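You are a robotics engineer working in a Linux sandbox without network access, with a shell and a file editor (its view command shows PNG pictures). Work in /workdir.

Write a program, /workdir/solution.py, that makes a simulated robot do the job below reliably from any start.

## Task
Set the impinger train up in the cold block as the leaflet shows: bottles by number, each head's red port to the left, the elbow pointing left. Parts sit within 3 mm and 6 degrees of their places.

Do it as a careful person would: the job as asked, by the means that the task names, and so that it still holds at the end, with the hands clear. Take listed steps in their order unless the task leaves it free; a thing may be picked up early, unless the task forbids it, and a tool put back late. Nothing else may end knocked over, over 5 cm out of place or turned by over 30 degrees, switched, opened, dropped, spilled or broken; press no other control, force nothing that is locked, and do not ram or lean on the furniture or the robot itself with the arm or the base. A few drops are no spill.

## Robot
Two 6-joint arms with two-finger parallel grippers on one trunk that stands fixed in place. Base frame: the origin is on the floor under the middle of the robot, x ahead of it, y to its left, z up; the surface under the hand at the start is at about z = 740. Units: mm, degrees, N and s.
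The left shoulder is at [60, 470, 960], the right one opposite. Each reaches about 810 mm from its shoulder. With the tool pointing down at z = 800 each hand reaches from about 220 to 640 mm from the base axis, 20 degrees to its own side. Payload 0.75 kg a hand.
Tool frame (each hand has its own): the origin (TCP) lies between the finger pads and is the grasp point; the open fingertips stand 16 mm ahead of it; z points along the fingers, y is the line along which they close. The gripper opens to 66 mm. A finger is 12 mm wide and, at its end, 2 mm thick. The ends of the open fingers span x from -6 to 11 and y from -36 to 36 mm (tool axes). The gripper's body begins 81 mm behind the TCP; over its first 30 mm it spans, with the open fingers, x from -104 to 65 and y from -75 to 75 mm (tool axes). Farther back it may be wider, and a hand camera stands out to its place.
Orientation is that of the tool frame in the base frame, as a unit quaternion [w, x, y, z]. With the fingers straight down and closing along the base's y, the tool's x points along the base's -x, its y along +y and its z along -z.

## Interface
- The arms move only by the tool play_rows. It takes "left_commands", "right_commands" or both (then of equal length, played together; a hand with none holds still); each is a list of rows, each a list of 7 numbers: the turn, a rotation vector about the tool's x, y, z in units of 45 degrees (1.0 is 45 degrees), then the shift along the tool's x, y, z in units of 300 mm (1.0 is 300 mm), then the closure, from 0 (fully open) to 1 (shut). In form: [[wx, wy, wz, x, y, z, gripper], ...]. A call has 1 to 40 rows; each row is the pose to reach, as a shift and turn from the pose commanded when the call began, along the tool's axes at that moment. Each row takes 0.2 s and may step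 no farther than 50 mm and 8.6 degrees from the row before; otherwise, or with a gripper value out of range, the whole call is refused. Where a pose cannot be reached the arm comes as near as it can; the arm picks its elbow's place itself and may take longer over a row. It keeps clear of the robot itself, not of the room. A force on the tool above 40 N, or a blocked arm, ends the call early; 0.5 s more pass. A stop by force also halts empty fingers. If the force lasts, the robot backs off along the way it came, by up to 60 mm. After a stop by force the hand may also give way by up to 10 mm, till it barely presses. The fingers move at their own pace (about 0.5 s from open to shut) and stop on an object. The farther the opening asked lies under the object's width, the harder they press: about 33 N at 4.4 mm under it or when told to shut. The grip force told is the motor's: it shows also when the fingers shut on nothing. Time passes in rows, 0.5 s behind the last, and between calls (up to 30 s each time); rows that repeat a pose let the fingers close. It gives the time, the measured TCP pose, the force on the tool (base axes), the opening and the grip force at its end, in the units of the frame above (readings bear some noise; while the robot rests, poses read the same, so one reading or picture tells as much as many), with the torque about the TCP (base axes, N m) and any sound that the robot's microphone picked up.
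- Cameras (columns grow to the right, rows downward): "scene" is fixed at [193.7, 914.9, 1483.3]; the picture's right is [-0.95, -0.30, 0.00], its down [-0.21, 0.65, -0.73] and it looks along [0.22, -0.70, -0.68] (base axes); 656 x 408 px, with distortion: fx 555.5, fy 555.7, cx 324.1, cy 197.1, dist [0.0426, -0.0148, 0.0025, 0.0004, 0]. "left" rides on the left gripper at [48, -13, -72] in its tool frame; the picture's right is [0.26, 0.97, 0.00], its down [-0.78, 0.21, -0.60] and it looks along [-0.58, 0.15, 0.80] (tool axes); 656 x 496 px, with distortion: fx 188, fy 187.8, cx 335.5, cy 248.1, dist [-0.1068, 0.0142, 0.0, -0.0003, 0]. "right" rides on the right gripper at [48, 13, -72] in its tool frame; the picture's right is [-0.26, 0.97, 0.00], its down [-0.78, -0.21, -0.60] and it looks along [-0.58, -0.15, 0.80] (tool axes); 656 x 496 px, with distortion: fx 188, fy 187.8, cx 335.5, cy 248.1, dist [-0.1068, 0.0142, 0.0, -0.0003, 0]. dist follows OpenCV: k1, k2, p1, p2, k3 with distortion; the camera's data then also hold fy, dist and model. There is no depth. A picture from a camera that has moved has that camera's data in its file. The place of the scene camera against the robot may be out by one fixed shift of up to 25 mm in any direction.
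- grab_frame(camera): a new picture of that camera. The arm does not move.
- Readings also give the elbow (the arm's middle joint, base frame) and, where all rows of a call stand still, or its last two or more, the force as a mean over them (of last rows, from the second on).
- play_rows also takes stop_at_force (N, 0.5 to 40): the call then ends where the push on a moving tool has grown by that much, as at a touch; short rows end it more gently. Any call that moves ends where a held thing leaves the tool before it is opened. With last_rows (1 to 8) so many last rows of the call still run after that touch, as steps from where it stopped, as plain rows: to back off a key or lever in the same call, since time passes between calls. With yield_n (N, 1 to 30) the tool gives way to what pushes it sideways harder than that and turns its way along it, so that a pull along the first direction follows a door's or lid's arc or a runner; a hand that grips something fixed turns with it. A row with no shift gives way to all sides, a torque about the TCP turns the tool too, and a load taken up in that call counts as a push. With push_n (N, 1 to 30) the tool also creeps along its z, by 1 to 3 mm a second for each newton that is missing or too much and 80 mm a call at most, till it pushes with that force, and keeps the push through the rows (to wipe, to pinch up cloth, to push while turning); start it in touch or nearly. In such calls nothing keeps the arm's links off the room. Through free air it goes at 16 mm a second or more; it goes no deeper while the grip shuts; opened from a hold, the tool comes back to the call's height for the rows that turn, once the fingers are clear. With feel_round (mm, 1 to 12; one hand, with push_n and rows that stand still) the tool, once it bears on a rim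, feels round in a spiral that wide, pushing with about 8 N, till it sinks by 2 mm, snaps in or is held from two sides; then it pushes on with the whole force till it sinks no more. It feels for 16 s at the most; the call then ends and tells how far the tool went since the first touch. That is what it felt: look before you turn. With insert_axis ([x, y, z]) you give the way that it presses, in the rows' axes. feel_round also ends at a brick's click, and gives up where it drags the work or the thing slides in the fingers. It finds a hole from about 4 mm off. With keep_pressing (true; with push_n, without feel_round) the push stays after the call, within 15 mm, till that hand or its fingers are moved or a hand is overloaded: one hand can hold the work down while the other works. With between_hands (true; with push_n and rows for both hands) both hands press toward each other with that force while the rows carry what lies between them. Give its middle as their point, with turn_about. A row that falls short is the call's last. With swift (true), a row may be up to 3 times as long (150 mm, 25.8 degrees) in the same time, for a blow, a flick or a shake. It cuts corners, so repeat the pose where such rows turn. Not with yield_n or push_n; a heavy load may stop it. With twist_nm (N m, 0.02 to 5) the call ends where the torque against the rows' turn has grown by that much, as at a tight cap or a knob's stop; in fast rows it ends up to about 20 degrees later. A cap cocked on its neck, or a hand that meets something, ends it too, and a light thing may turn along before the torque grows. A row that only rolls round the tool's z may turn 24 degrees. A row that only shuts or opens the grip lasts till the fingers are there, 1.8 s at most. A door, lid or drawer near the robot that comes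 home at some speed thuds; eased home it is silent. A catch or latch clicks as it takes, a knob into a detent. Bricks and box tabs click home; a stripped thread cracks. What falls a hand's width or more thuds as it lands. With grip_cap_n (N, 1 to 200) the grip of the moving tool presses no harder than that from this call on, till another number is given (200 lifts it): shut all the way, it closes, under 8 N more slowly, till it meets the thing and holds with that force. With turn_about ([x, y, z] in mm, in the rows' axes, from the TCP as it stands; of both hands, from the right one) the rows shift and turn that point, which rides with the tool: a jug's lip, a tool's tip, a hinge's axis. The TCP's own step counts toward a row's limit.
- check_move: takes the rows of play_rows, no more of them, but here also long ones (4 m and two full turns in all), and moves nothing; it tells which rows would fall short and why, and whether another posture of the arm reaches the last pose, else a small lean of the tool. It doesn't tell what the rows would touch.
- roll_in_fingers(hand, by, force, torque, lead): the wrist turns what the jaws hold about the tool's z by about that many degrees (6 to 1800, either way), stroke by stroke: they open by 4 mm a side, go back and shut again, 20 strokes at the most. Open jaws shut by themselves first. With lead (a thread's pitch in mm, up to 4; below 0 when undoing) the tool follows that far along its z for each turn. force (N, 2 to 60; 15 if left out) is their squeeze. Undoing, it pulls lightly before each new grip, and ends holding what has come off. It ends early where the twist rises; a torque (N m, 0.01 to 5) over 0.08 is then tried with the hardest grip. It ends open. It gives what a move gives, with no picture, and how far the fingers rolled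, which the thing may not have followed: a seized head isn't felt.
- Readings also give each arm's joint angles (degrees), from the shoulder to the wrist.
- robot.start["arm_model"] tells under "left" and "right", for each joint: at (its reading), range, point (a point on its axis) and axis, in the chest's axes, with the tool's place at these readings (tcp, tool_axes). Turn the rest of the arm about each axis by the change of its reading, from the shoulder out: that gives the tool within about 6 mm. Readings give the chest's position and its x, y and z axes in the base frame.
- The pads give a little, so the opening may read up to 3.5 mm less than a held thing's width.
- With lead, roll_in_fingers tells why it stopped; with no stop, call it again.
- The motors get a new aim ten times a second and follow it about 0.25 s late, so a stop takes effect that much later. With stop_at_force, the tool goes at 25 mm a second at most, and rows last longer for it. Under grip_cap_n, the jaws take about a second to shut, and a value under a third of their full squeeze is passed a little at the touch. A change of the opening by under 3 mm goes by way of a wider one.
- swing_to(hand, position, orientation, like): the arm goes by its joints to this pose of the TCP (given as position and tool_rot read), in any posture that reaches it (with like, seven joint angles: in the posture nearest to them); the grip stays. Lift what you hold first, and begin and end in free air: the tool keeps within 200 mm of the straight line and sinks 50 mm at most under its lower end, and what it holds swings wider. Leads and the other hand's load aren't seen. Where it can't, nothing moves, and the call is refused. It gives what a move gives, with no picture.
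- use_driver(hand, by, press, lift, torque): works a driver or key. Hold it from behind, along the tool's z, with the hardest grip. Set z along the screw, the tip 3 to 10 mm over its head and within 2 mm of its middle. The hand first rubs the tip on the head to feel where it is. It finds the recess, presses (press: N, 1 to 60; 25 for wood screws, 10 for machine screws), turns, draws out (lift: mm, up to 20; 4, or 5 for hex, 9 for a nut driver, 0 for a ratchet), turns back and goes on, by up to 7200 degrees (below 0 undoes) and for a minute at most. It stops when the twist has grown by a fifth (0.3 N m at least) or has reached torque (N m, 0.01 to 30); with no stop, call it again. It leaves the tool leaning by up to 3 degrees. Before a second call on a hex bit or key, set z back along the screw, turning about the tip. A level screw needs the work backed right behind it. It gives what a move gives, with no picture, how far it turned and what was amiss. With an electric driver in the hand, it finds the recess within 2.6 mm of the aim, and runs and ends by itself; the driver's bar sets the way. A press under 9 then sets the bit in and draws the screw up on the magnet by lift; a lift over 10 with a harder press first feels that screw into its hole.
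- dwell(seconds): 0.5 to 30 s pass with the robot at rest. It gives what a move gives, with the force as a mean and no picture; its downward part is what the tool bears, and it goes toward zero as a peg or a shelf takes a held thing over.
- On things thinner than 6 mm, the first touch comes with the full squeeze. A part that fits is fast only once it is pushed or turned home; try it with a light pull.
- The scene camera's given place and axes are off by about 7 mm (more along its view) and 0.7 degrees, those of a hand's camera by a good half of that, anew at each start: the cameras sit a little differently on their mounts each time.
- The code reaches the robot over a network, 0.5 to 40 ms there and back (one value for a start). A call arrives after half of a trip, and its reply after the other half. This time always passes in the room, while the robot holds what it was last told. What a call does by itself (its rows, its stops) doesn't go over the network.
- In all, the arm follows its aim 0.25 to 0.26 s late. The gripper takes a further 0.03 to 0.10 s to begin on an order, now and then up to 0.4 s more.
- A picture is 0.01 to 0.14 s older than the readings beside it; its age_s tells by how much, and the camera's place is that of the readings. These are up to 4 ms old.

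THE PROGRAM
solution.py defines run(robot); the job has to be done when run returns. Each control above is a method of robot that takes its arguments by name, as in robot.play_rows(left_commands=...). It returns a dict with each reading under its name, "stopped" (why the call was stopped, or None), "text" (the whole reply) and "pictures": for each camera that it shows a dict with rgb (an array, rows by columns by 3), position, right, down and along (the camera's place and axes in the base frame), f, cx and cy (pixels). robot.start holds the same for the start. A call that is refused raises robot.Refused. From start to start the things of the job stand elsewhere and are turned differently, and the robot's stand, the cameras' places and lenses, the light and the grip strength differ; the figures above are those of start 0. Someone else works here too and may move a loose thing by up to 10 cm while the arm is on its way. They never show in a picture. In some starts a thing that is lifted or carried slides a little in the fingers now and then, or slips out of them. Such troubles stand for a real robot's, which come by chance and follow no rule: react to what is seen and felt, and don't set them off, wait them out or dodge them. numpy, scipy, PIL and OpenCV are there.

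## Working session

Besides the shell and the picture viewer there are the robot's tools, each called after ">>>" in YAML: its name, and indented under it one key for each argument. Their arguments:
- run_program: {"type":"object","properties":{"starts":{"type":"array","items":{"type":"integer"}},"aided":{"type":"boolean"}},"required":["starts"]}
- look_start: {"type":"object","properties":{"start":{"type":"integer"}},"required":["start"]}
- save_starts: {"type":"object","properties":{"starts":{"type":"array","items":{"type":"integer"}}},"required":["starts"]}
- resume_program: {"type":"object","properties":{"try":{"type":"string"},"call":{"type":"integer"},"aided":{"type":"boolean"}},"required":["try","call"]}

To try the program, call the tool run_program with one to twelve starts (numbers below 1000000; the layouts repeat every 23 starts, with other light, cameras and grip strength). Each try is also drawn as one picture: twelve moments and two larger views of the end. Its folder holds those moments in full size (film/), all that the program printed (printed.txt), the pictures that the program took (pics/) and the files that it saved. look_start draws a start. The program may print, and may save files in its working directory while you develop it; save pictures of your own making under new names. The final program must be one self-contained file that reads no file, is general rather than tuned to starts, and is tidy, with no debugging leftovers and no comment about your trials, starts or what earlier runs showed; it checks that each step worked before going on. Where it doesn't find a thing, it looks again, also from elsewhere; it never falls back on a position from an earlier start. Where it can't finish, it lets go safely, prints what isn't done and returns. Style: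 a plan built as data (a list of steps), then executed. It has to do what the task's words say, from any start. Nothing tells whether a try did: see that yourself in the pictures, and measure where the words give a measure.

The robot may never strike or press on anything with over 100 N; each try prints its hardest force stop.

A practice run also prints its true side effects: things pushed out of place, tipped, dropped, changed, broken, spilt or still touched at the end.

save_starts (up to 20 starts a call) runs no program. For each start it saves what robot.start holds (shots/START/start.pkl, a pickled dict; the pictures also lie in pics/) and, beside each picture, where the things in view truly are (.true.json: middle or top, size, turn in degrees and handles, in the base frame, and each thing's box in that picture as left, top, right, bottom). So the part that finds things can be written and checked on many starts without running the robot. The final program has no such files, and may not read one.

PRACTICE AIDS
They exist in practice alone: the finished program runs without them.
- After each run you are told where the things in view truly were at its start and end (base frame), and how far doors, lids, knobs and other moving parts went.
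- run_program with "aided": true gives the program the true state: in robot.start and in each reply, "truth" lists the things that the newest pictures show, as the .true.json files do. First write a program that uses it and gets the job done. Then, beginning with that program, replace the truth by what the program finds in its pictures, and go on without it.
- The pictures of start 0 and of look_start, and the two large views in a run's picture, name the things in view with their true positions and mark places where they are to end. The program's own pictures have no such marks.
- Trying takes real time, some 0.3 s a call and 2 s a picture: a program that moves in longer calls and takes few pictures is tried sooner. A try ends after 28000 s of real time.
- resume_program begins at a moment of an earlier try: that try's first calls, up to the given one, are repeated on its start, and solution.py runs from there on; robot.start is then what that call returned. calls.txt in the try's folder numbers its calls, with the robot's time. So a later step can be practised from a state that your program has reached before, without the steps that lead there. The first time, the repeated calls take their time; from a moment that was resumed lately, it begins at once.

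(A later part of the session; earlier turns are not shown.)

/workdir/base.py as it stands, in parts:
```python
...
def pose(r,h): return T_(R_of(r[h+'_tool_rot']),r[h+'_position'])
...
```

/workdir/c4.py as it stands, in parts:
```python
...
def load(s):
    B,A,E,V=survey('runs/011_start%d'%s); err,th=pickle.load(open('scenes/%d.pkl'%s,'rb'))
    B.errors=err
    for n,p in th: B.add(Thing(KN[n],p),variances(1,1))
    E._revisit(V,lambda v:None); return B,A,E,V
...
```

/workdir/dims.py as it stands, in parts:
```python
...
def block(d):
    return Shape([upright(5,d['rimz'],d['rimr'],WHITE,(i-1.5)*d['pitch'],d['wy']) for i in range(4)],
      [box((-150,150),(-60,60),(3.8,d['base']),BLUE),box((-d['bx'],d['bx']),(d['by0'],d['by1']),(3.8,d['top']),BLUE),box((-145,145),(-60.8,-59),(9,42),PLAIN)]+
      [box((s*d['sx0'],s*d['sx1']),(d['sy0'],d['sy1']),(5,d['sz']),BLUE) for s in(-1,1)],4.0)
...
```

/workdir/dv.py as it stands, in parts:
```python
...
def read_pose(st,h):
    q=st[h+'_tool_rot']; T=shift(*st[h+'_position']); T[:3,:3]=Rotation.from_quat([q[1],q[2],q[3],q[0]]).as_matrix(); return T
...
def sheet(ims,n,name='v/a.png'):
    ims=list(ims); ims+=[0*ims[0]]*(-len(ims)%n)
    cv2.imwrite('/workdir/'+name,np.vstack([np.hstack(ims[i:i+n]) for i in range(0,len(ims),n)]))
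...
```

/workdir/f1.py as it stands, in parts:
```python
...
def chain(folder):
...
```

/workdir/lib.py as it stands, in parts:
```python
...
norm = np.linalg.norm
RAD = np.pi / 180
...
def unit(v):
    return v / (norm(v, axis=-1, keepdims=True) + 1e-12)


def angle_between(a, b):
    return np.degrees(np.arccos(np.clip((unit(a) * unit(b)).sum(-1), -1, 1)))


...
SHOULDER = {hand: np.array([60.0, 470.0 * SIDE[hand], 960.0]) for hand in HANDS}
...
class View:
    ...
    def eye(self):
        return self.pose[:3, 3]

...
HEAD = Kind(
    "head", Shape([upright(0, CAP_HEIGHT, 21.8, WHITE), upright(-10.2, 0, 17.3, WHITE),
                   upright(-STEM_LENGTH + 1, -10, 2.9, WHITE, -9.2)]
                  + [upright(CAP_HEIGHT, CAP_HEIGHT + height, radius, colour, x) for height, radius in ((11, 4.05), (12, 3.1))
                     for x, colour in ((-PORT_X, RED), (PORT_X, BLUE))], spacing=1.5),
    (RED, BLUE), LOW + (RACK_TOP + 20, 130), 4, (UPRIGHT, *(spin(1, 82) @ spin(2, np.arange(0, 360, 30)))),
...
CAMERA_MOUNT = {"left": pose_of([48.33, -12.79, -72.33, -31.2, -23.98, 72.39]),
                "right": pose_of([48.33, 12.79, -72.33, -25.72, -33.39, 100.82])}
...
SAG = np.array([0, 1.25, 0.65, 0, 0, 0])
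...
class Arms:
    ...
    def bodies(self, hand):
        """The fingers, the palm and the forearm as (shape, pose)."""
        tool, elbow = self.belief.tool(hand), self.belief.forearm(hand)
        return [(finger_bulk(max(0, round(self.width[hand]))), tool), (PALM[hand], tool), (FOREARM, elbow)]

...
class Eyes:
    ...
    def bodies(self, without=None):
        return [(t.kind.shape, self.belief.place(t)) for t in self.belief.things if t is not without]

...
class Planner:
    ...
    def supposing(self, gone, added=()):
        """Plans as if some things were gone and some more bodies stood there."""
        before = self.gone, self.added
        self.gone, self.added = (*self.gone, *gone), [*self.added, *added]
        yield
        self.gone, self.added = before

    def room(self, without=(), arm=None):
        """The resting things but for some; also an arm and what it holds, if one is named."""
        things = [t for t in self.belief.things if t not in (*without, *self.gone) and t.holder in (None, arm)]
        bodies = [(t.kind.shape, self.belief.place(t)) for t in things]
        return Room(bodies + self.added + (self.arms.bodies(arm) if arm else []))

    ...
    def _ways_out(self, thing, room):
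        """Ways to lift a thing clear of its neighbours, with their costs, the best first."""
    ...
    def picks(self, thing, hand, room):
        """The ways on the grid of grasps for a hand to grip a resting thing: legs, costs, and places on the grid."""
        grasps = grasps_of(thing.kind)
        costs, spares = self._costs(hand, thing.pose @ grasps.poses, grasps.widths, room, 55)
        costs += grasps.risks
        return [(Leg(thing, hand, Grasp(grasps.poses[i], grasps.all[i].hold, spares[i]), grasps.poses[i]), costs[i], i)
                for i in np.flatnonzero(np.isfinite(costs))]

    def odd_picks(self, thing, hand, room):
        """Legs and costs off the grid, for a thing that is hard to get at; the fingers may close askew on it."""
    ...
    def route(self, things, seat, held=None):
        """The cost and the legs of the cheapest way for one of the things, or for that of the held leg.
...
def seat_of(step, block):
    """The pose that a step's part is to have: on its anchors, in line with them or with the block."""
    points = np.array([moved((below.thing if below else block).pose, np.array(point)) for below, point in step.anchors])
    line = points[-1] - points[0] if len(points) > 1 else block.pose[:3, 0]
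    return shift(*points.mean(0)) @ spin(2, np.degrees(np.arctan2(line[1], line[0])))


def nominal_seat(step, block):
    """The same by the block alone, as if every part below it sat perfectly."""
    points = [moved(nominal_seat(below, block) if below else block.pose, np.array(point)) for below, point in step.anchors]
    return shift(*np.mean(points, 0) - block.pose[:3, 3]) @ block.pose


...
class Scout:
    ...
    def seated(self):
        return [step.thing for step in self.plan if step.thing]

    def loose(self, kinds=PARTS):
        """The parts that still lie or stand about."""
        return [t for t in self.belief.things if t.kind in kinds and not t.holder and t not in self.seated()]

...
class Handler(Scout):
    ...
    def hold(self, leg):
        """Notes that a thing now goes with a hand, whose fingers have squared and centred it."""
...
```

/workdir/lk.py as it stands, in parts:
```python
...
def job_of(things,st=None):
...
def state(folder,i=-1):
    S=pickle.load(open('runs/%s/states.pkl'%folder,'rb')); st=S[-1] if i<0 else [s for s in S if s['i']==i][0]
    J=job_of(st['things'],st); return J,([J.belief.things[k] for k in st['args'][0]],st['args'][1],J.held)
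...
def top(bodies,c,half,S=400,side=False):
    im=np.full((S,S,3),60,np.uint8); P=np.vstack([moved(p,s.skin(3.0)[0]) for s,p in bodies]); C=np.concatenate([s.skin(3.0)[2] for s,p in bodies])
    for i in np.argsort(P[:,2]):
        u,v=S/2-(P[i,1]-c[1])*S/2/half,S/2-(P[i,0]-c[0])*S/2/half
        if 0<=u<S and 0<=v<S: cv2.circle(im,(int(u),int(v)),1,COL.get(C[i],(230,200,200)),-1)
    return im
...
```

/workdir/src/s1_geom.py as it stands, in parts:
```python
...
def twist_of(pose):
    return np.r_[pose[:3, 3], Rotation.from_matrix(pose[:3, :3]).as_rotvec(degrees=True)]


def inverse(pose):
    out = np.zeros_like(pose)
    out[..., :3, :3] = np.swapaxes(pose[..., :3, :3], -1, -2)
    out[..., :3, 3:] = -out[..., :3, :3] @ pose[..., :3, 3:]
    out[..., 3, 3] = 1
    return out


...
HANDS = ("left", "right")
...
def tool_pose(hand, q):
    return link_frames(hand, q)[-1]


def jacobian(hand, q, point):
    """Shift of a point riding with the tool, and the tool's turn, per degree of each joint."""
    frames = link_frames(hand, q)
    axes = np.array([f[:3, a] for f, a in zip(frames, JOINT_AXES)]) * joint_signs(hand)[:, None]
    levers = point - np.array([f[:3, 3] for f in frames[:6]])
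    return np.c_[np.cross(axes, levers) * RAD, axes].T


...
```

```bash
cd /workdir && export OMP_NUM_THREADS=1 && cat f1.py | head -40; cat dv.py | head -60
```

```text
from dv import *
def chain(folder):
    log=pickle.load(open(folder+'/log.pkl','rb')); cmd={}; out=[]
    for i,(n,k,r) in enumerate(log):
        if 'refused' in r: continue
        if n=='swing_to':
            h=k['hand']; T=shift(*k['position']); T[:3,:3]=Rotation.from_quat(np.roll(k['orientation'],-1)).as_matrix(); cmd[h]=T
        elif n=='play_rows':
            h='left' if 'left_commands' in k else 'right'; row=np.array(k[h+'_commands'][-1])
            if h not in cmd: continue
            cmd[h]=cmd[h]@pose_of(np.r_[row[3:6]*300,row[:3]*45])
            if r['stopped']: del cmd[h]; continue
        else: continue
        T=read_pose(r,h); q=posture(h,T); c=posture(h,cmd[h])
        out.append(dict(i=i,h=h,q=q,c=c,F=np.array(r[h+'_contact_force']),M=np.array(r[h+'_wrist_torque']),n=len(k.get(h+'_commands',[])),t=r['t'],w=r[h+'_width'],ja=r[h+'_joint angles'],r=r))
    return out
if __name__=='__main__':
  for f in sys.argv[1:]:
    D=chain(f)
    for h in HANDS:
        E=[d for d in D if d['h']==h]
        if len(E)<30: continue
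        tau=np.array([jacobian(h,d['q'],tool_pose(h,d['q'])[:3,3]).T@np.r_[d['F'],d['M']*1000*RAD] for d in E])
        e=np.array([d['q']-d['c'] for d in E])
        print(f,h,len(E))
        for j in range(6):
            A=np.c_[e[:,j],np.ones(len(e))]; s=np.linalg.lstsq(A,tau[:,j],rcond=None)[0]
            print(j,'K %.1f'%s[0],'zero at %.2f'%(-s[1]/s[0]),'res %.1f of %.1f'%((tau[:,j]-A@s).std(),tau[:,j].std()),'e pct',np.percentile(e[:,j],[2,15,50,85,98]))
import pickle,time,sys
from lib import *
np.set_printoptions(suppress=True,precision=2,linewidth=170)
def read_pose(st,h):
    q=st[h+'_tool_rot']; T=shift(*st[h+'_position']); T[:3,:3]=Rotation.from_quat([q[1],q[2],q[3],q[0]]).as_matrix(); return T
def crop(view,c,half,S=300,draw=()):
    n=unit(np.array(c)-view.eye); r=unit(np.cross(n,[0,0,1.])); dn=np.cross(n,r)
    u,v=np.meshgrid(*[np.linspace(-half,half,S)]*2); X=np.array(c)+u[...,None]*r+v[...,None]*dn
    uv=view.project(X)[0].astype(np.float32); im=cv2.remap(np.ascontiguousarray(view.rgb[:,:,::-1]),uv[...,0],uv[...,1],cv2.INTER_CUBIC)
    for P,col in draw:
        d=P-view.eye; X=view.eye+d*(norm(np.array(c)-view.eye)/(d@n))[:,None]-c
        for a,b in (np.c_[X@r,X@dn]/half+1)*(S-1)/2:
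            if 0<=a<S-2 and 0<=b<S-1: im[int(round(b)),int(round(a))]=col; im[int(round(b)),int(round(a))+1]=col
    return im
def sheet(ims,n,name='v/a.png'):
    ims=list(ims); ims+=[0*ims[0]]*(-len(ims)%n)
    cv2.imwrite('/workdir/'+name,np.vstack([np.hstack(ims[i:i+n]) for i in range(0,len(ims),n)]))
import glob,os
class Replay:
    """plays a recorded run back, whatever the arguments"""
    class Refused(Exception): pass
    def __init__(s,folder):
        s.log=pickle.load(open(folder+'/log.pkl','rb')); s.folder=folder; s.i=0
        s.files=sorted(glob.glob(folder+'/pics/*.png'),key=lambda f:int(os.path.basename(f).split('_')[0])); s.index={}
        n=0; nums=sorted({int(os.path.basename(f).split('_')[0]) for f in s.files})
        for i,(name,k,r) in enumerate(s.log):
            if r.get('pictures'): s.index[i]=nums[n] if n<len(nums) else None; n+=1
        s.start=s.reply(0)
    def reply(s,i):
        r=dict(s.log[i][2])
        if 'refused' in r: raise s.Refused(r['refused'])
        r['pictures']={c:dict(p,rgb=cv2.imread('%s/pics/%03d_%s.png'%(s.folder,s.index[i],c))[:,:,::-1].copy()) for c,p in r['pictures'].items()}
        return r
    def __getattr__(s,name):
        def call(**k):
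            s.i+=1
            if s.i>=len(s.log) or s.log[s.i][0]!=name: raise SystemExit('replay diverged at %d: %s'%(s.i,name))
            return s.reply(s.i)
        return call
def overlay(view,items,S=1):
    im=cv2.resize(np.ascontiguousarray(view.rgb[:,:,::-1]),None,fx=S,fy=S,interpolation=cv2.INTER_CUBIC)
    for shape,pose,col in items:
        o=Outline(view,shape,pose,[])
        for u,v in (view.project(moved(pose,o.points))[0]+.5)*S: cv2.circle(im,(int(u),int(v)),0 if S<2 else 1,col,-1)
    return im
```

```bash
cd /workdir && grep -h -A1 "push_home" runs/019_*/diary.txt runs/018_start8/diary.txt | grep trim | awk '{print $4}' | sort -n | uniq -c
```

```text
      8 0
     25 1
     25 2
     12 3
      6 4
     14 5
      5 6
      4 7
     35 8
```

```bash
cd /workdir && export OMP_NUM_THREADS=1 && cat > t1.py <<'E'
from f1 import *
D=chain('runs/'+sys.argv[1]); lo,hi=map(int,sys.argv[2:4]); last=None
for d in D:
    if lo<=d['i']<=hi:
        print(d['i'],'cmd-q',(d['c']+SAG-d['q']).round(2),'want',(d['c']+SAG-last['q']).round(2) if last else '','dq',(d['q']-last['q']).round(2) if last else '')
    if d['i']<=hi and d['i']>=lo-3: last=d
E
python t1.py 019_start0 589 598; python t1.py 019_start0 606 615; python t1.py 019_start14 580 589;  python t1.py 019_start3 730 739
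```

```text
589 cmd-q [-0.03 -0.12  0.44  0.14 -0.54 -0.27] want [-0.   0.  -0.  -0.3 -0.6  0.2] dq [ 0.03  0.12 -0.44 -0.45 -0.06  0.47]
591 cmd-q [ 0.06  0.02  0.63 -0.2  -0.35 -0.05] want [ 0.02  0.09 -0.17 -0.28 -0.1   0.38] dq [-0.04  0.07 -0.8  -0.08  0.25  0.43]
592 cmd-q [-0.07 -0.07  0.3  -0.17 -0.72 -0.16] want [-0.    0.   -0.   -0.12  0.24 -0.02] dq [ 0.07  0.07 -0.3   0.05  0.95  0.14]
593 cmd-q [ 0.02  0.12  0.79  0.04 -0.67 -0.34] want [-0.    0.   -0.   -0.55 -0.47  0.16] dq [-0.02 -0.12 -0.79 -0.59  0.2   0.5 ]
594 cmd-q [-0.05  0.7   0.05  0.05 -0.42 -0.28] want [-0.    1.48 -0.   -0.02  0.01 -0.22] dq [ 0.05  0.78 -0.05 -0.06  0.44  0.06]
595 cmd-q [-0.36 -0.94  0.55  0.13 -0.68 -0.22] want [-0.4  -1.06  0.9   0.71 -0.69 -0.81] dq [-0.04 -0.12  0.35  0.58 -0.01 -0.59]
596 cmd-q [ 0.01 -0.13  0.8   0.   -1.05 -0.05] want [-0.    0.   -0.   -0.49 -0.68  0.2 ] dq [-0.01  0.13 -0.8  -0.5   0.36  0.25]
597 cmd-q [-0.35 -0.83  1.75  0.12 -1.59 -0.44] want [-0.35 -0.75  1.03  0.64 -0.76 -0.47] dq [ 0.    0.08 -0.72  0.52  0.83 -0.03]
598 cmd-q [-0.44  0.11  0.79  0.07 -0.58 -0.31] want [-0.39  0.13  1.2   0.1  -1.11 -0.4 ] dq [ 0.05  0.01  0.41  0.03 -0.53 -0.09]
606 cmd-q [-0.02 -0.29  1.75 -0.51 -1.65  0.23] want [-0.    0.   -0.   -0.72 -0.35  0.36] dq [ 0.02  0.29 -1.75 -0.21  1.3   0.14]
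608 cmd-q [-0.01 -0.03  1.23 -0.58 -0.81  0.15] want [ 0.    1.27 -0.19 -0.06 -0.29 -0.34] dq [ 0.01  1.3  -1.42  0.51  0.52 -0.49]
609 cmd-q [-0.02 -1.25  1.68 -0.73 -1.3   0.49] want [-0.   -1.13 -0.   -0.28  0.11 -0.27] dq [ 0.02  0.12 -1.68  0.45  1.41 -0.76]
610 cmd-q [-0.06  0.18  0.91 -0.14 -0.66 -0.13] want [-0.    1.14 -0.   -0.4  -0.07 -0.04] dq [ 0.06  0.97 -0.91 -0.26  0.59  0.1 ]
611 cmd-q [-0.48 -1.45  3.13 -0.8  -2.01  0.76] want [-0.5  -1.32  0.92  0.78 -0.4  -0.84] dq [-0.02  0.12 -2.21  1.57  1.62 -1.59]
612 cmd-q [-0.5  -0.22  1.92 -0.65 -1.43  0.46] want [-0.53  0.94  1.29 -0.21 -0.72 -0.  ] dq [-0.03  1.16 -0.63  0.44  0.7  -0.46]
613 cmd-q [-0.46 -1.23  0.58 -0.05 -0.35 -0.02] want [-0.49 -1.37  1.01 -0.49 -0.8   0.19] dq [-0.03 -0.15  0.43 -0.44 -0.45  0.21]
614 cmd-q [-0.4  -1.27  1.81 -0.44 -1.11  0.44] want [-0.44 -1.41  0.99 -0.16 -0.63  0.13] dq [-0.04 -0.14 -0.82  0.28  0.48 -0.31]
615 cmd-q [-0.42 -0.69  1.54 -0.25 -1.12 -0.16] want [-0.4  -0.78  1.19 -0.27 -0.69  0.22] dq [ 0.03 -0.09 -0.35 -0.02  0.43  0.38]
580 cmd-q [ 0.05 -0.06  0.42 -0.5  -1.09  0.64] want [ 0.    0.   -0.   -0.52 -0.46  0.43] dq [-0.05  0.06 -0.42 -0.02  0.62 -0.21]
582 cmd-q [ 0.04  0.72  0.13 -0.25 -0.55  0.4 ] want [ 0.    0.94  0.07 -0.25 -0.85  0.57] dq [-0.03  0.22 -0.06  0.   -0.3   0.18]
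583 cmd-q [-0.05 -0.    0.5  -0.01 -1.12  0.13] want [ 0.    0.   -0.   -0.09 -0.37  0.26] dq [ 0.05  0.   -0.5  -0.08  0.75  0.13]
584 cmd-q [ 0.06  0.01  0.16 -0.31 -0.68  0.31] want [ 0.    0.   -0.   -0.44 -0.42  0.55] dq [-0.06 -0.01 -0.16 -0.13  0.26  0.23]
585 cmd-q [-0.09  0.69  0.16  0.09 -0.84 -0.23] want [ 0.    0.96 -0.   -0.04 -0.46  0.07] dq [ 0.09  0.27 -0.16 -0.13  0.38  0.31]
586 cmd-q [-0.21 -0.93  1.07 -0.26 -0.83  0.28] want [-0.25 -1.14  1.45  0.37 -1.92 -0.5 ] dq [-0.04 -0.21  0.39  0.63 -1.09 -0.78]
587 cmd-q [-0.   -0.02  0.45  0.57 -0.88 -0.14] want [ 0.    0.   -0.   -0.72 -0.08  0.68] dq [ 0.    0.02 -0.45 -1.28  0.8   0.82]
588 cmd-q [-0.05 -0.63  0.77 -0.57 -0.49  0.58] want [-0.12 -0.71  1.52  0.9  -1.66 -0.41] dq [-0.07 -0.08  0.76  1.47 -1.17 -0.99]
589 cmd-q [-0.05 -0.06  0.7   0.07 -0.87  0.31] want [ 0.    0.   -0.   -0.44 -0.12  0.4 ] dq [ 0.05  0.06 -0.7  -0.51  0.75  0.09]
730 cmd-q [ 0.06 -0.76 -0.59 -0.31  0.61  0.24] want [ 0.   -1.1   0.   -0.74 -0.2   0.72] dq [-0.06 -0.34  0.59 -0.43 -0.81  0.49]
732 cmd-q [-0.03 -0.05 -0.56  0.17  0.26 -0.04] want [ 0.02 -0.07  0.15 -0.36 -0.24  0.77] dq [ 0.05 -0.02  0.7  -0.53 -0.5   0.81]
733 cmd-q [-0.26 -0.54  0.1  -0.11 -0.3   0.23] want [-0.4  -0.68 -1.25  0.76  0.4  -0.5 ] dq [-0.14 -0.14 -1.35  0.88  0.7  -0.73]
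734 cmd-q [-0.03  0.48  0.12 -0.22 -0.14  0.12] want [ 0.    1.09  0.   -0.21  0.21  0.23] dq [ 0.03  0.62 -0.12  0.01  0.35  0.11]
735 cmd-q [-0.01 -1.03  0.08  0.07 -0.39  0.08] want [ 0.   -1.07 -0.   -0.31 -0.02  0.18] dq [ 0.01 -0.04 -0.08 -0.37  0.37  0.1 ]
736 cmd-q [-0.02  0.12  0.25  0.11 -0.49 -0.07] want [-0.    0.   -0.    0.04 -0.33  0.11] dq [ 0.02 -0.12 -0.25 -0.06  0.16  0.18]
737 cmd-q [ 0.03 -0.22 -0.51  0.07  0.63  0.01] want [-0.    0.   -0.    0.07 -0.26 -0.09] dq [-0.03  0.22  0.51 -0.01 -0.89 -0.1 ]
738 cmd-q [-0.03 -0.94 -0.21 -0.1   0.2  -0.01] want [-0.   -1.24  0.    0.12  0.19  0.03] dq [ 0.03 -0.3   0.21  0.22 -0.01  0.03]
739 cmd-q [-0.01 -0.88 -0.19 -0.05  0.44  0.01] want [-0.   -0.92  0.   -0.24  0.03  0.12] dq [ 0.01 -0.03  0.19 -0.19 -0.41  0.11]
```

```bash
cd /workdir && export OMP_NUM_THREADS=1 && sed -n 95,169p src/s1_geom.py && cat > t2.py <<'E'
from f1 import *
for f in sys.argv[1:]:
    D=chain('runs/'+f); L=pickle.load(open('runs/'+f+'/log.pkl','rb')); st=L[0][2]
    for h in HANDS:
        E=[d for d in D if d['h']==h]
        ps=st['pictures'][h]['position']-(read_pose(st,h)@CAMERA_MOUNT[h])[:3,3]
        ja=np.array([np.delete(d['ja'],2) for d in E]); T=np.array([read_pose(d['r'],h) for d in E]); F=tool_pose(h,ja)
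        dp=T[:,:3,3]-F[:,:3,3]; dr=np.array([twist_of(a@inverse(b))[3:] for a,b in zip(T,F)])
        # command bias: e = q - c - SAG ~ J^-1 * shift
        e=np.array([d['q']-d['c']-SAG for d in E]); Ji=np.array([np.linalg.inv(jacobian(h,d['q'],tool_pose(h,d['q'])[:3,3]))[:,:3] for d in E])
        ok=(np.abs(e).max(1)<3)&(np.abs(Ji).max((1,2))<2); w=1/np.array([.3,.8,.5,.3,.3,.3])
        s=np.linalg.lstsq((Ji[ok]*w[:,None]).reshape(-1,3),(e[ok]*w).ravel(),rcond=None)[0]
        print(f,h,'pic',ps.round(1),'read-FK(ja)',dp.mean(0).round(1),'+-',dp.std(0).round(1),'rot',dr.mean(0).round(2),'cmd bias',s.round(1),'chest',np.round(st['chest position'],1))
E
python t2.py 019_start0 019_start3 019_start14 019_start6
```

```text
def angle_between(a, b):
    return np.degrees(np.arccos(np.clip((unit(a) * unit(b)).sum(-1), -1, 1)))


def frame_along(axis):
    """A rotation whose z is the given axis."""
    z = unit(np.asarray(axis, float))
    x = unit(np.cross((0, 1, 0) if abs(z[1]) < 0.9 else (0, 0, 1), z))
    return np.c_[x, np.cross(z, x), z]


# ---------------------------------------------------------------- the arms' kinematics

HANDS = ("left", "right")
OTHER = {"left": "right", "right": "left"}
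SIDE = {"left": 1, "right": -1}
SHOULDER = {hand: np.array([60.0, 470.0 * SIDE[hand], 960.0]) for hand in HANDS}
JOINT_AXES = (2, 1, 1, 2, 1, 2)
LINKS = (shift(), shift(), shift(59.55, 0, 300), shift(z=200), shift(z=100), shift(z=70))
WRIST_TO_TCP = 199.75
JOINT_LOW = np.array([-100.0, -104, 2, -175, 0, -175])
JOINT_HIGH = np.array([100.0, 70, 178, 175, 126, 175])
POINTING_DOWN = spin(1, 180)


def joint_signs(hand):
    return np.array([-SIDE[hand] if axis == 2 else 1 for axis in JOINT_AXES])


def link_frames(hand, q):
    """The six joints' frames and the tool's, for one posture or a stack of them."""
    angles = np.asarray(q) * joint_signs(hand)
    frames, pose = [], shift(*SHOULDER[hand])
    for j, axis in enumerate(JOINT_AXES):
        pose = pose @ LINKS[j] @ spin(axis, angles[..., j])
        frames.append(pose)
    return frames + [pose @ shift(z=WRIST_TO_TCP - 70)]


def tool_pose(hand, q):
    return link_frames(hand, q)[-1]


def jacobian(hand, q, point):
    """Shift of a point riding with the tool, and the tool's turn, per degree of each joint."""
    frames = link_frames(hand, q)
    axes = np.array([f[:3, a] for f, a in zip(frames, JOINT_AXES)]) * joint_signs(hand)[:, None]
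    levers = point - np.array([f[:3, 3] for f in frames[:6]])
    return np.c_[np.cross(axes, levers) * RAD, axes].T


def posture(hand, pose):
    """Joint angles (elbow up) for one tool pose or a stack of them; NaN where out of reach."""
    wrist = pose[..., :3, 3] - WRIST_TO_TCP * pose[..., :3, 2] - SHOULDER[hand]
    upper, crank = np.hypot(59.55, 300), np.arctan2(59.55, 300)
    heading = np.degrees(np.arctan2(wrist[..., 1], wrist[..., 0]))
    with np.errstate(invalid="ignore"):
        bend = np.arccos(((wrist ** 2).sum(-1) - upper ** 2 - 300 ** 2) / (600 * upper))
    lean = np.arctan2(np.hypot(wrist[..., 0], wrist[..., 1]), wrist[..., 2])
    shoulder = np.degrees(lean - np.arctan2(300 * np.sin(bend), upper + 300 * np.cos(bend)) - crank)
    elbow = np.degrees(bend + crank)
    m = spin(1, -shoulder - elbow) @ spin(2, -heading) @ pose
    wrist_angles = np.degrees([np.arctan2(m[..., 1, 2], m[..., 0, 2]),
                               np.arccos(np.clip(m[..., 2, 2], -1, 1)),
                               np.arctan2(m[..., 2, 1], -m[..., 2, 0])])
    return np.stack([heading, shoulder, elbow, *wrist_angles], -1) * joint_signs(hand)


def joint_room(q):
    """Degrees left to the nearest joint limit, a stretched elbow or a straight wrist."""
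    spare = np.array([0, 0, 19, 0, 8, 0])
    room = np.minimum(q - JOINT_LOW - spare, JOINT_HIGH - q).min(-1)
    return np.where(np.isnan(room), -99.0, room)
019_start0 left pic [1.1 0.1 0.2] read-FK(ja) [ 0.  -0.   0.1] +- [0.3 0.3 0.3] rot [-0.02  0.    0.04] cmd bias [-0.  -0.1  0.1] chest [  0.1  -0.  960. ]
019_start0 right pic [-0.2 -0.4  1.1] read-FK(ja) [-0.  0.  0.] +- [0.3 0.3 0.4] rot [ 0.02  0.   -0.04] cmd bias [-0.5  0.9  3. ] chest [  0.1  -0.  960. ]
019_start3 left pic [-1.  -0.5  0.2] read-FK(ja) [ 0. -0.  0.] +- [0.2 0.2 0.3] rot [-0.02  0.01  0.04] cmd bias [-0.4 -0.4  0.1] chest [  0.1   0.2 960. ]
019_start3 right pic [0.1 0.5 0.9] read-FK(ja) [0. 0. 0.] +- [0.2 0.3 0.4] rot [ 0.02 -0.01 -0.04] cmd bias [0.  0.5 0.3] chest [  0.1   0.2 960. ]
019_start14 left pic [-0.1 -1.2  0. ] read-FK(ja) [ 0.  0. -0.] +- [0.2 0.2 0.3] rot [-0.03  0.02  0.03] cmd bias [ 1.4 -0.1  2.1] chest [  0.   -0.  960.1]
019_start14 right pic [-0.5  0.1  0.9] read-FK(ja) [0. 0. 0.] +- [0.3 0.3 0.3] rot [ 0.03 -0.   -0.03] cmd bias [-0.3  0.3 -0.1] chest [  0.   -0.  960.1]
019_start6 left pic [0.8 1.1 0.2] read-FK(ja) [0.1 0.  0. ] +- [0.3 0.3 0.3] rot [-0.01 -0.01  0.04] cmd bias [0.  0.  0.6] chest [ -0.3  -0.  960. ]
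019_start6 right pic [-0.  -0.8  1.1] read-FK(ja) [-0.  0.  0.] +- [0.3 0.3 0.4] rot [ 0.03 -0.01 -0.03] cmd bias [ 0.5 -0.2  1.2] chest [ -0.3  -0.  960. ]
```

```bash
cd /workdir && export OMP_NUM_THREADS=1 && cat > t3.py <<'E'
from f1 import *
f,h=sys.argv[1:3]
D=chain('runs/'+f); E=[d for d in D if d['h']==h]; L=pickle.load(open('runs/'+f+'/log.pkl','rb'))
print('swings',[i for i,(n,k,r) in enumerate(L) if n=='swing_to' and k['hand']==h])
for k in range(0,len(E),12):
    W=E[k:k+12]; e=np.array([d['q']-d['c']-SAG for d in W]); q=np.array([d['q'] for d in W])
    dp=np.array([tool_pose(h,d['q']-SAG)[:3,3]-tool_pose(h,d['c'])[:3,3] for d in W])
    print(W[0]['i'],np.median(e,0).round(1),'q',np.median(q,0).round(),'dp',np.median(dp,0).round(1))
E
python t3.py 019_start0 right; python t3.py 019_start14 left
```

```text
swings [2]
2 [ 0.2 -0.7 -0.3 -0.1  0.4  0. ] q [ 31.  10.  91.  -2.  66. -16.] dp [-2.1  0.9  6. ]
356 [ 0.1 -0.5 -0.5  0.4  0.8 -0.2] q [ 67.  23.  76. -11.  39. -48.] dp [-1.4 -0.7  6.9]
377 [ 0.1 -0.1 -0.6  0.8  0.6 -0.7] q [ 60.  55.  53. -48.  26.  59.] dp [-0.6  0.2  2.1]
390 [ 0.  -0.9 -0.1  0.1  0.2  0. ] q [  21.   40.   91.   23.   68. -144.] dp [1.2 2.  6.8]
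406 [ 0.1 -0.6  0.1  0.1  0.3  0.1] q [ 24.  38.  73.  16.  59. 108.] dp [-1.3  0.5  5.8]
454 [ 0.  -0.1  0.   0.2  0.2  0. ] q [24. 42. 71. 10. 55. 23.] dp [-0.9  0.3  1.3]
493 [ 0.  -0.7 -0.1  0.1  0.3  0.3] q [  37.   39.   71.   17.   60. -128.] dp [1.6 1.3 5.3]
531 [ 0.1 -0.1 -0.2  0.2  0.2 -0.1] q [40. 41. 75. 19. 77.  4.] dp [-0.9  2.   3.1]
573 [ 0.1 -0.3 -0.1  0.6  0.1 -0.2] q [ 39.  50.  74. -45.  75. 121.] dp [-1.   2.1  5.2]
588 [ 0.1  0.1 -0.6 -0.   0.6  0.2] q [ 52.  52.  39.  15.  45. -19.] dp [-1.8  0.4  1.2]
601 [ 0.1  0.3 -1.1  0.5  0.8 -0.4] q [ 60.  56.  32. -21.  52.  32.] dp [-2.3  0.9 -1. ]
615 [ 0.3  0.6 -0.9 -0.1  1.   0.2] q [ 52.  52.  41.  15.  43. -19.] dp [-2.7  1.6 -1.8]
630 [ 1.1  0.3 -1.2 -0.2  0.6  0.8] q [ 16.   4.  87.  11.  62. -20.] dp [-0.6  5.8  1.1]
swings [2, 594]
2 [ 0.  -0.5 -0.1 -0.2  0.   0.2] q [ -6.  18.  87.   3.  62. -25.] dp [0.5 0.4 4.2]
63 [ 0.   0.1 -0.8 -0.8  0.4  0.7] q [ 30.  55.  52.  48.  58. -80.] dp [0.1 0.5 1.4]
78 [ 0.   0.4 -1.  -0.6  0.5  0.5] q [ 30.  56.  51.  48.  60. -79.] dp [-0.3 -0.8 -2.4]
104 [ 0.  -0.2 -0.9 -0.6  0.1  0.3] q [ 24.  20.  89.  85.  77. -80.] dp [ 0.1 -0.9  3.6]
153 [-0.  -0.8 -0.6 -0.2  0.5 -0.1] q [ 36.  13. 119.  21.  55. -86.] dp [ 1.9 -1.1  7.5]
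170 [-0.  -0.1 -0.3  0.1  0.3 -0.4] q [ 53.  30.  95. -29.  59. 103.] dp [ 0.6 -0.5  0.8]
188 [ 0.1  0.3 -0.9 -0.   0.9  0. ] q [ 44.  45.  59.  13.  50. -21.] dp [-1.  -0.8  1.7]
201 [ 0.  -0.3 -0.3  0.   0.2  0.1] q [ 44.  43.  97. -32.  59.  57.] dp [ 0.6 -3.1  6.1]
241 [ 0.   0.  -0.7  0.4  0.1 -0.3] q [ 44.  42.  94. -57.  60.  74.] dp [ 1.1 -2.   2.7]
266 [ 0.  -0.2 -0.4 -0.4  0.1  0.4] q [  26.   28.   91.   73.   95. -141.] dp [0.  0.3 2.2]
380 [ 0.  -0.1 -0.7 -0.4  0.6  0.4] q [ 44.  50.  53.  37.  44. -50.] dp [-0.7 -1.8  4.7]
400 [ 0.  -0.2 -0.4 -0.4  0.4  0.3] q [ 36.  22.  72.  37.  76. -39.] dp [ 0.  -0.   2.9]
434 [-0.  -0.3 -0.3 -0.3 -0.4  0.4] q [ 26.  29. 124. 115. 102.  65.] dp [ 0.1 -0.6  5.9]
451 [-0.  -0.5 -0.5 -0.1  0.5  0.4] q [ 49.  21.  73.  23.  54. -29.] dp [0.1 0.1 5.2]
509 [-0.1 -0.  -0.6 -0.3  0.8  0.1] q [ 36.  43.  54.  29.  68. -61.] dp [0.8 0.4 3.3]
524 [ 0.   0.6 -0.8 -0.3  0.7  0.1] q [ 37.  43.  52.  29.  70. -61.] dp [ 0.5 -0.5  0.3]
545 [-0.  -0.4 -0.4 -0.6  0.2  0.6] q [  26.   32.   73.   84.   82. -104.] dp [-0.5  0.8  5.3]
570 [ 0.  -0.  -0.3  0.1  0.8 -0.1] q [ 43.  29.  82.  11.  31. -60.] dp [-1.1 -0.1  0.6]
588 [-0.   0.  -0.3 -0.   0.4 -0.1] q [ 43.  30.  81.  11.  32. -61.] dp [-0.1 -0.4  0.1]
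602 [ 0.  -0.8 -0.1  0.1  0.2  0.3] q [ 43.  31.  79.  11.  37. -59.] dp [-0.2 -0.   5.9]
688 [-0.  -0.8 -0.1 -0.3 -0.2  0. ] q [ 23.  36. 106. 123.  65. 133.] dp [ 0.7 -0.   5.7]
707 [-0.1 -0.1 -0.1 -0.4  0.   0.1] q [ 33.  35.  69.  63.  94. 135.] dp [ 0.1  0.2 -0.2]
743 [-0.  -0.1 -0.6  0.   0.  -0.2] q [ 57.  55.  48. -35.  20.  42.] dp [1.4 0.  0.5]
```

```bash
cd /workdir && export OMP_NUM_THREADS=1 && cat > t4.py <<'E'
from f1 import *
rows=[]
for f in sorted(glob.glob('runs/019_*'))+['runs/018_start8','runs/018_start7']:
    D=chain(f)
    for h in HANDS:
        E=[d for d in D if d['h']==h]
        for a,b in zip(E,E[1:]):
            if np.isnan(b['c']).any() or np.isnan(a['c']).any() or np.isnan(b['q']).any() or np.isnan(a['q']).any(): continue
            T=tool_pose(h,b['q']); J=jacobian(h,b['q'],T[:3,3])
            rows.append(dict(f=f,h=h,i=b['i'],q=b['q'],c=b['c'],dq=b['q']-a['q'],dc=b['c']-a['c'],J=J,Ji=np.linalg.inv(J),F=b['F'],w=b['w'],n=b['n'],z=T[2,3],T=T))
pickle.dump(rows,open('v/moves.pkl','wb')); print(len(rows))
E
python t4.py; cat > t5.py <<'E'
from dv import *
R=[r for r in pickle.load(open('v/moves.pkl','rb')) if abs(r['F'][2])<8]
q=np.array([r['q'] for r in R]); e=q-np.array([r['c'] for r in R]); dq=np.array([r['dq'] for r in R]); J=np.array([r['J'] for r in R]); Ji=np.array([r['Ji'] for r in R])
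rad=np.array([np.r_[unit((r['T'][:3,3]-SHOULDER[r['h']])[:2]),0] for r in R])
for j in range(6):
    ok=(np.abs(dq[:,j])>1.5)&(np.abs(dq[:,j])<12)&(np.abs(e[:,j])<4)
    feats={'1':np.ones(len(q)),'sgn':np.sign(dq[:,j]),'Jz':-J[:,2,j],'Jiz':-Ji[:,j,2],'Jir':(Ji[:,j,:3]*rad).sum(1),'sgnJz':np.sign(dq[:,j])*np.abs(J[:,2,j])}
    for use in (['1','sgn'],['1','sgn','Jz'],['1','sgn','Jiz','Jir'],['1','sgn','Jz','Jiz','Jir','sgnJz']):
        A=np.array([feats[k] for k in use]).T[ok]; s=np.linalg.lstsq(A,e[ok,j],rcond=None)[0]
        print(j,ok.sum(),'res %.2f'%(e[ok,j]-A@s).std(),' '.join('%s %.2f'%x for x in zip(use,s)))
E
python t5.py
```

```text
4913
0 504 res 0.24 1 0.02 sgn -0.24
0 504 res 0.24 1 0.02 sgn -0.24 Jz 0.00
0 504 res 0.24 1 0.03 sgn -0.23 Jiz -0.00 Jir -0.44
0 504 res 0.24 1 0.03 sgn -0.23 Jz 0.00 Jiz 0.00 Jir -0.44 sgnJz 0.00
1 1125 res 0.53 1 1.14 sgn -0.65
1 1125 res 0.47 1 -0.06 sgn -0.68 Jz 0.13
1 1125 res 0.49 1 0.47 sgn -0.67 Jiz 1.24 Jir 2.67
1 1125 res 0.45 1 -0.32 sgn -0.24 Jz 0.11 Jiz 1.50 Jir 1.69 sgnJz -0.05
2 1040 res 0.59 1 0.50 sgn -0.40
2 1040 res 0.59 1 0.74 sgn -0.40 Jz -0.04
2 1040 res 0.58 1 0.80 sgn -0.41 Jiz -0.52 Jir 0.62
2 1040 res 0.58 1 0.77 sgn -0.34 Jz 0.00 Jiz -0.52 Jir 0.63 sgnJz -0.01
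3 887 res 0.42 1 -0.05 sgn -0.08
3 887 res 0.37 1 0.02 sgn -0.07 Jz 0.20
3 887 res 0.39 1 -0.02 sgn -0.07 Jiz -1.02 Jir 0.55
3 887 res 0.37 1 0.01 sgn -0.07 Jz 0.15 Jiz -0.42 Jir 0.31 sgnJz -0.00
4 1441 res 0.39 1 0.08 sgn -0.07
4 1441 res 0.35 1 0.04 sgn -0.07 Jz 0.14
4 1441 res 0.36 1 -0.17 sgn -0.08 Jiz -1.14 Jir 0.78
4 1441 res 0.35 1 0.03 sgn -0.08 Jz 0.13 Jiz 0.30 Jir 0.44 sgnJz 0.01
5 769 res 0.47 1 -0.02 sgn -0.23
5 769 res 0.47 1 -0.02 sgn -0.23 Jz 0.00
5 769 res 0.46 1 -0.05 sgn -0.23 Jiz -0.28 Jir 0.35
5 769 res 0.46 1 -0.05 sgn -0.23 Jz -0.00 Jiz -0.28 Jir 0.35 sgnJz -0.00
```

```bash
cd /workdir && export OMP_NUM_THREADS=1 && cat > t6.py <<'E'
from dv import *
R=[r for r in pickle.load(open('v/moves.pkl','rb')) if abs(r['F'][2])<8]
q=np.array([r['q'] for r in R]); e=q-np.array([r['c'] for r in R]); dq=np.array([r['dq'] for r in R]); J=np.array([r['J'] for r in R]); Ji=np.array([r['Ji'] for r in R])
Js=J.copy(); Js[:,:3]*=1e-3/RAD   # m per rad
def test(lam,w,n=1,verbose=False):
    A=Js*np.r_[1,1,1,w,w,w][:,None]; H=np.swapaxes(A,1,2)@A; N=np.linalg.matrix_power(lam**2*np.linalg.inv(H+lam**2*np.eye(6)),n)
    e2=e-(N@e[...,None])[...,0]; out=[]
    for j in range(6):
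        ok=(np.abs(dq[:,j])>1.)&(np.abs(dq[:,j])<12)&(np.abs(e[:,j])<4)
        B=np.c_[np.ones(len(q)),np.sign(dq[:,j]),-J[:,2,j]][ok]; s=np.linalg.lstsq(B,e2[ok,j],rcond=None)[0]; out.append((e2[ok,j]-B@s).std())
        if verbose: print(j,s)
    return np.array(out)
if __name__=='__main__':
  for w in (0.1,0.3,1):
    for lam in (1e-4,0.02,0.04,0.06,0.1): print(w,lam,test(lam,w))
  ok=(np.abs(e).max(1)<4)
  print(np.corrcoef((e[ok]).T))
E
python t6.py
```

```text
0.1 0.0001 [0.22 0.46 0.61 0.37 0.35 0.46]
0.1 0.02 [0.21 0.41 0.45 0.24 0.26 0.31]
0.1 0.04 [0.19 0.37 0.33 0.17 0.2  0.21]
0.1 0.06 [0.18 0.35 0.28 0.14 0.2  0.15]
0.1 0.1 [0.16 0.33 0.24 0.12 0.2  0.1 ]
0.3 0.0001 [0.22 0.46 0.61 0.37 0.35 0.46]
0.3 0.02 [0.22 0.43 0.54 0.34 0.32 0.42]
0.3 0.04 [0.21 0.4  0.43 0.28 0.27 0.34]
0.3 0.06 [0.19 0.37 0.35 0.23 0.24 0.29]
0.3 0.1 [0.17 0.34 0.27 0.18 0.2  0.21]
1 0.0001 [0.22 0.46 0.61 0.37 0.35 0.46]
1 0.02 [0.22 0.43 0.55 0.36 0.33 0.44]
1 0.04 [0.21 0.4  0.46 0.32 0.3  0.4 ]
1 0.06 [0.2  0.38 0.38 0.29 0.27 0.36]
1 0.1 [0.18 0.35 0.29 0.25 0.23 0.29]
[[ 1.    0.04 -0.13 -0.08  0.01  0.28]
 [ 0.04  1.   -0.38 -0.04  0.3   0.07]
 [-0.13 -0.38  1.    0.1  -0.59 -0.21]
 [-0.08 -0.04  0.1   1.    0.01 -0.61]
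 [ 0.01  0.3  -0.59  0.01  1.    0.06]
 [ 0.28  0.07 -0.21 -0.61  0.06  1.  ]]
```

```bash
cd /workdir && export OMP_NUM_THREADS=1 && cat > t7.py <<'E'
from f1 import *
rows=[]
for f in sorted(glob.glob('runs/019_*'))[:5]:
    for d in chain(f):
        if np.isnan(d['c']).any() or np.isnan(d['q']).any(): continue
        h=d['h']; T=tool_pose(h,d['q']); J=jacobian(h,d['q'],T[:3,3]); rows.append((d['q'],d['c'],J,J.T@np.r_[d['F'],d['M']*1000*RAD],twist_of(inverse(T)@tool_pose(h,d['c'])),T))
q,c,J,tau,tw,T=map(np.array,zip(*rows)); e=c-q; ok=np.abs(e).max(1)<5; q,e,J,tau=q[ok],e[ok],J[ok],tau[ok]
Js=J.copy(); Js[:,:3]*=1e-3/RAD
def test(lam,w,n=1,v=False):
    A=Js*np.r_[1,1,1,w,w,w][:,None]; H=np.swapaxes(A,1,2)@A; N=np.linalg.matrix_power(lam**2*np.linalg.inv(H+lam**2*np.eye(6)),n)
    e2=e-(N@e[...,None])[...,0]; out=[]
    for j in range(6):
        B=np.c_[np.ones(len(q)),e2[:,j],J[:,2,j]]; s=np.linalg.lstsq(B,tau[:,j],rcond=None)[0]; out.append((tau[:,j]-B@s).std()/tau[:,j].std())
        if v: print(j,s)
    return np.array(out)
for w in (0.1,0.3,1):
    for lam in (1e-4,0.02,0.05,0.1,0.2): print(w,lam,test(lam,w))
test(1e-4,.3,v=True)
E
python t7.py
```

```text
0.1 0.0001 [1.   0.73 0.83 0.87 0.95 0.95]
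0.1 0.02 [1.   0.72 0.77 0.79 0.9  0.93]
0.1 0.05 [1.   0.69 0.68 0.68 0.75 0.9 ]
0.1 0.1 [1.   0.66 0.65 0.63 0.63 0.89]
0.1 0.2 [1.   0.62 0.69 0.63 0.66 0.89]
0.3 0.0001 [1.   0.73 0.83 0.87 0.95 0.95]
0.3 0.02 [1.   0.73 0.81 0.85 0.94 0.94]
0.3 0.05 [1.   0.71 0.75 0.79 0.9  0.93]
0.3 0.1 [1.   0.68 0.69 0.72 0.82 0.91]
0.3 0.2 [1.   0.63 0.69 0.66 0.77 0.9 ]
1 0.0001 [1.   0.73 0.83 0.87 0.95 0.95]
1 0.02 [1.   0.73 0.81 0.86 0.94 0.95]
1 0.05 [1.   0.71 0.77 0.83 0.92 0.94]
1 0.1 [1.   0.68 0.7  0.79 0.88 0.93]
1 0.2 [1.   0.64 0.69 0.73 0.85 0.92]
0 [ 0.06 -2.1   0.  ]
1 [ -3.62 -29.6    3.17]
2 [ -7.65 -23.36   0.8 ]
3 [-0.16 -6.58  0.96]
4 [ 0.58 -9.87  2.2 ]
5 [ 0.03 -0.6   0.  ]
```

```bash
cd /workdir && export OMP_NUM_THREADS=1 && cat > t8.py <<'E'
from dv import *
R=[r for r in pickle.load(open('v/moves.pkl','rb')) if abs(r['F'][2])<8 and r['n']>0]
q=np.array([r['q'] for r in R]); e=q-np.array([r['c'] for r in R]); dq=np.array([r['dq'] for r in R]); J=np.array([r['J'] for r in R])
ok=(np.abs(e).max(1)<5)&(np.abs(dq[:,1])>.5)&(np.abs(dq).max(1)<15); q,e,dq,J=q[ok],e[ok],dq[ok],J[ok]; print(len(q))
Js=J.copy(); Js[:,:3]*=1e-3/RAD
def test(lam,w,n=1,v=False):
    A=Js*np.r_[1,1,1,w,w,w][:,None]; H=np.swapaxes(A,1,2)@A; N=np.linalg.matrix_power(lam**2*np.linalg.inv(H+lam**2*np.eye(6)),n)
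    Mi=np.linalg.inv(np.eye(6)-N); sg=np.tanh(dq/.3)
    B=np.concatenate([Mi,Mi*sg[:,None],Mi*-J[:,2][:,None]],2); s=np.linalg.lstsq(B.reshape(-1,18),e.ravel(),rcond=None)[0]
    if v: print(s.reshape(3,6))
    return (e-B@s).std(0)
for w in (0.05,0.1,0.3,1):
    for lam in (1e-4,0.02,0.04,0.07,0.1): r=test(lam,w); print(w,lam,r,'%.3f'%norm(r))
test(1e-4,.3,v=True)
E
python t8.py
```

```text
1270
0.05 0.0001 [0.17 0.35 0.6  0.33 0.34 0.38] 0.944
0.05 0.02 [0.17 0.37 0.63 0.33 0.37 0.39] 0.981
0.05 0.04 [0.19 0.53 0.67 0.35 0.4  0.4 ] 1.098
0.05 0.07 [0.25 0.69 0.64 0.35 0.39 0.4 ] 1.172
0.05 0.1 [0.27 0.73 0.63 0.34 0.38 0.4 ] 1.191
0.1 0.0001 [0.17 0.35 0.6  0.33 0.34 0.38] 0.944
0.1 0.02 [0.17 0.36 0.61 0.33 0.35 0.38] 0.947
0.1 0.04 [0.17 0.38 0.63 0.33 0.37 0.39] 0.986
0.1 0.07 [0.18 0.5  0.67 0.34 0.39 0.4 ] 1.081
0.1 0.1 [0.21 0.62 0.66 0.35 0.39 0.41] 1.141
0.3 0.0001 [0.17 0.35 0.6  0.33 0.34 0.38] 0.944
0.3 0.02 [0.17 0.35 0.6  0.33 0.34 0.38] 0.945
0.3 0.04 [0.17 0.36 0.61 0.33 0.35 0.38] 0.946
0.3 0.07 [0.17 0.37 0.63 0.33 0.35 0.38] 0.969
0.3 0.1 [0.17 0.42 0.66 0.33 0.36 0.39] 1.017
1 0.0001 [0.17 0.35 0.6  0.33 0.34 0.38] 0.944
1 0.02 [0.17 0.35 0.6  0.33 0.34 0.38] 0.945
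1 0.04 [0.17 0.36 0.6  0.33 0.34 0.38] 0.944
1 0.07 [0.17 0.36 0.61 0.33 0.35 0.38] 0.954
1 0.1 [0.17 0.39 0.64 0.33 0.36 0.39] 0.988
[[ 0.01  0.22  0.59  0.01  0.04 -0.  ]
 [-0.28 -0.75 -0.37 -0.1  -0.03 -0.25]
 [-0.    0.11 -0.02  0.18  0.13 -0.  ]]
```

```bash
cd /workdir && export OMP_NUM_THREADS=1 && cat > u1.py <<'E'
from lk import *
J,(things,seat,held)=state('019_start1')
t=things[0]; print(t.pose)
S=pickle.load(open('runs/019_start1/states.pkl','rb')); J0=job_of(S[0]['things'],S[0])
h=min(J0.loose([HEAD]),key=lambda x:norm(x.pose[:3,3]-t.pose[:3,3])); P=J0.planner
others=[o for o in J0.loose() if o is not h]
print('now all',P.route([h],None)[0])
with P.supposing(others):
    print('now alone',P.route([h],None)[0])
    before=J0.plan[:9]
    with P.supposing((),[(s.kind.shape,nominal_seat(s,J0.block)) for s in before]): print('later',P.route([h],None)[0])
sheet([top(J0.eyes.bodies(),(520,50),330,560),top(J.eyes.bodies(),t.pose[:2,3],160,560)],2)
print(J.block.pose[:3,3],J.planner.route(things,None)[0],J.planner.route(things,seat)[0])
E
python u1.py; grep -n "hemmed\|=====" runs/019_start1/diary.txt | head -5
```

```text
[[ -0.    -1.     0.01 536.07]
 [  1.    -0.     0.    96.45]
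 [ -0.     0.01   1.   750.02]
 [  0.     0.     0.     1.  ]]
now all inf
now alone inf
later inf
[501.83 166.35 739.8 ] 4.917113496356764 4.917113496356764
6:  91.1 #34 ===== ice pack into slot 1 cpu 37
25: 139.8 #62 ===== ice pack into slot 2 cpu 39
46: 189.5 #92 ===== bottle 1 into well 1 cpu 41
65: 226.9 #117 ===== bottle 2 into well 2 cpu 44
84: 271.2 #144 ===== bottle 3 into well 3 cpu 48
```

View /workdir/v/a.png

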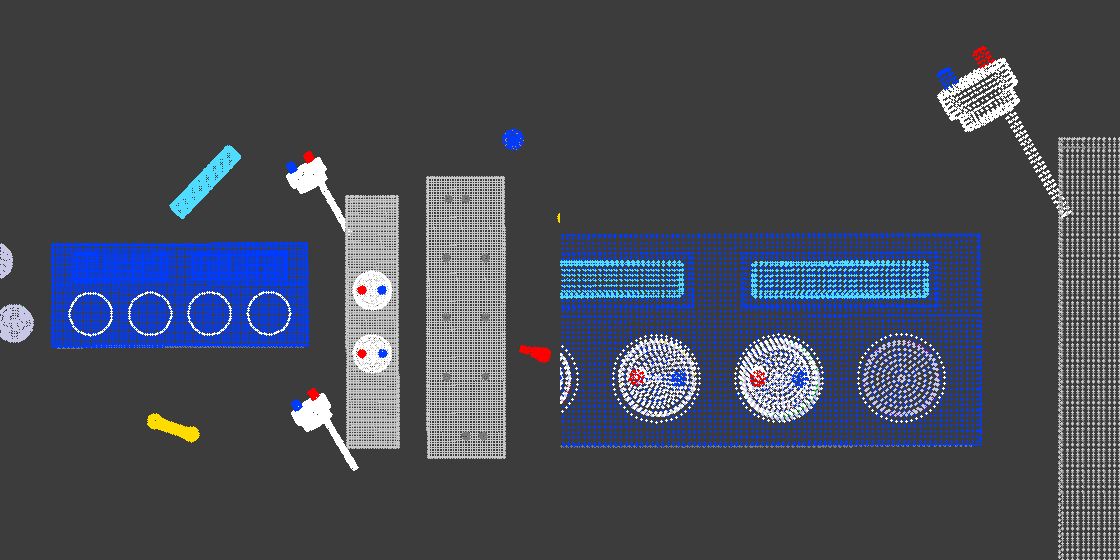

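```bash
cd /workdir && export OMP_NUM_THREADS=1 && cat > u1.py <<'E'
from lk import *
S=pickle.load(open('runs/019_start1/states.pkl','rb')); J0=job_of(S[0]['things'],S[0])
h=max(J0.loose([HEAD]),key=lambda x:x.pose[0,3]); P=J0.planner; print(h.pose)
def d(r): return '%.1f'%r[0]+' '+' > '.join('%s %s pitch %.0f'%(l.hand,l.grasp.hold.point,angle_between((l.thing.pose@l.reach)[:3,2],-Z)) for l in r[1])
others=[o for o in J0.loose() if o is not h]
print('now all',d(P.route([h],None)))
with P.supposing(others):
    print('now alone',d(P.route([h],None)))
    before=J0.plan[:9]
    with P.supposing((),[(s.kind.shape,nominal_seat(s,J0.block)) for s in before]): print('later',d(P.route([h],None)))
    around=P.room([h]); print([(round(c,1),w[-1].round()) for c,w in P._ways_out(h,around)])
    for hand in HANDS:
        print(hand,sorted((round(c,1),l.grasp.hold.point) for l,c,i in P.picks(h,hand,around))[:4],[(round(c,1),l.grasp.hold.point) for l,c in P.odd_picks(h,hand,around)[:3]])
J=job_of(S[-1]['things'],S[-1]); h=J.loose([HEAD])[0]; print(h.pose[:3,3]); P=J.planner; seat=seat_of(J.plan[9],J.block)
print(d(P.route([h],None)),d(P.route([h],seat)))
for o in J.seated():
    with P.supposing([o]): print(o.kind.name,d(P.route([h],None)),'|',d(P.route([h],seat)))
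E
python u1.py
```

```text
[[ -0.5   -0.01   0.86 640.21]
 [  0.85  -0.21   0.49  15.63]
 [  0.18   0.98   0.11 761.9 ]
 [  0.     0.     0.     1.  ]]
now all inf 
now alone inf 
later inf 
[(np.float64(0.5), array([ 0., 20., 55.])), (np.float64(0.7), array([ 0., 45., 55.])), (np.float64(0.7), array([-39.,  22.,  55.])), (np.float64(0.7), array([-22.,  39.,  55.])), (np.float64(0.7), array([-10.,  17.,  90.])), (np.float64(0.9), array([-17.,  10.,  97.]))]
left [] []
right [] []
[639.02  14.45 762.51]
inf  inf 
ice pack inf  | inf 
ice pack 15.5 left (0, 12, 2) pitch 51 | 22.7 left (0, 12, 2) pitch 51 > right (0, 0, 10) pitch 141
bottle 1 inf  | inf 
bottle 2 inf  | inf 
bottle 3 inf  | inf 
bottle 4 inf  | inf 
head inf  | inf 
head inf  | inf 
head inf  | inf 
```

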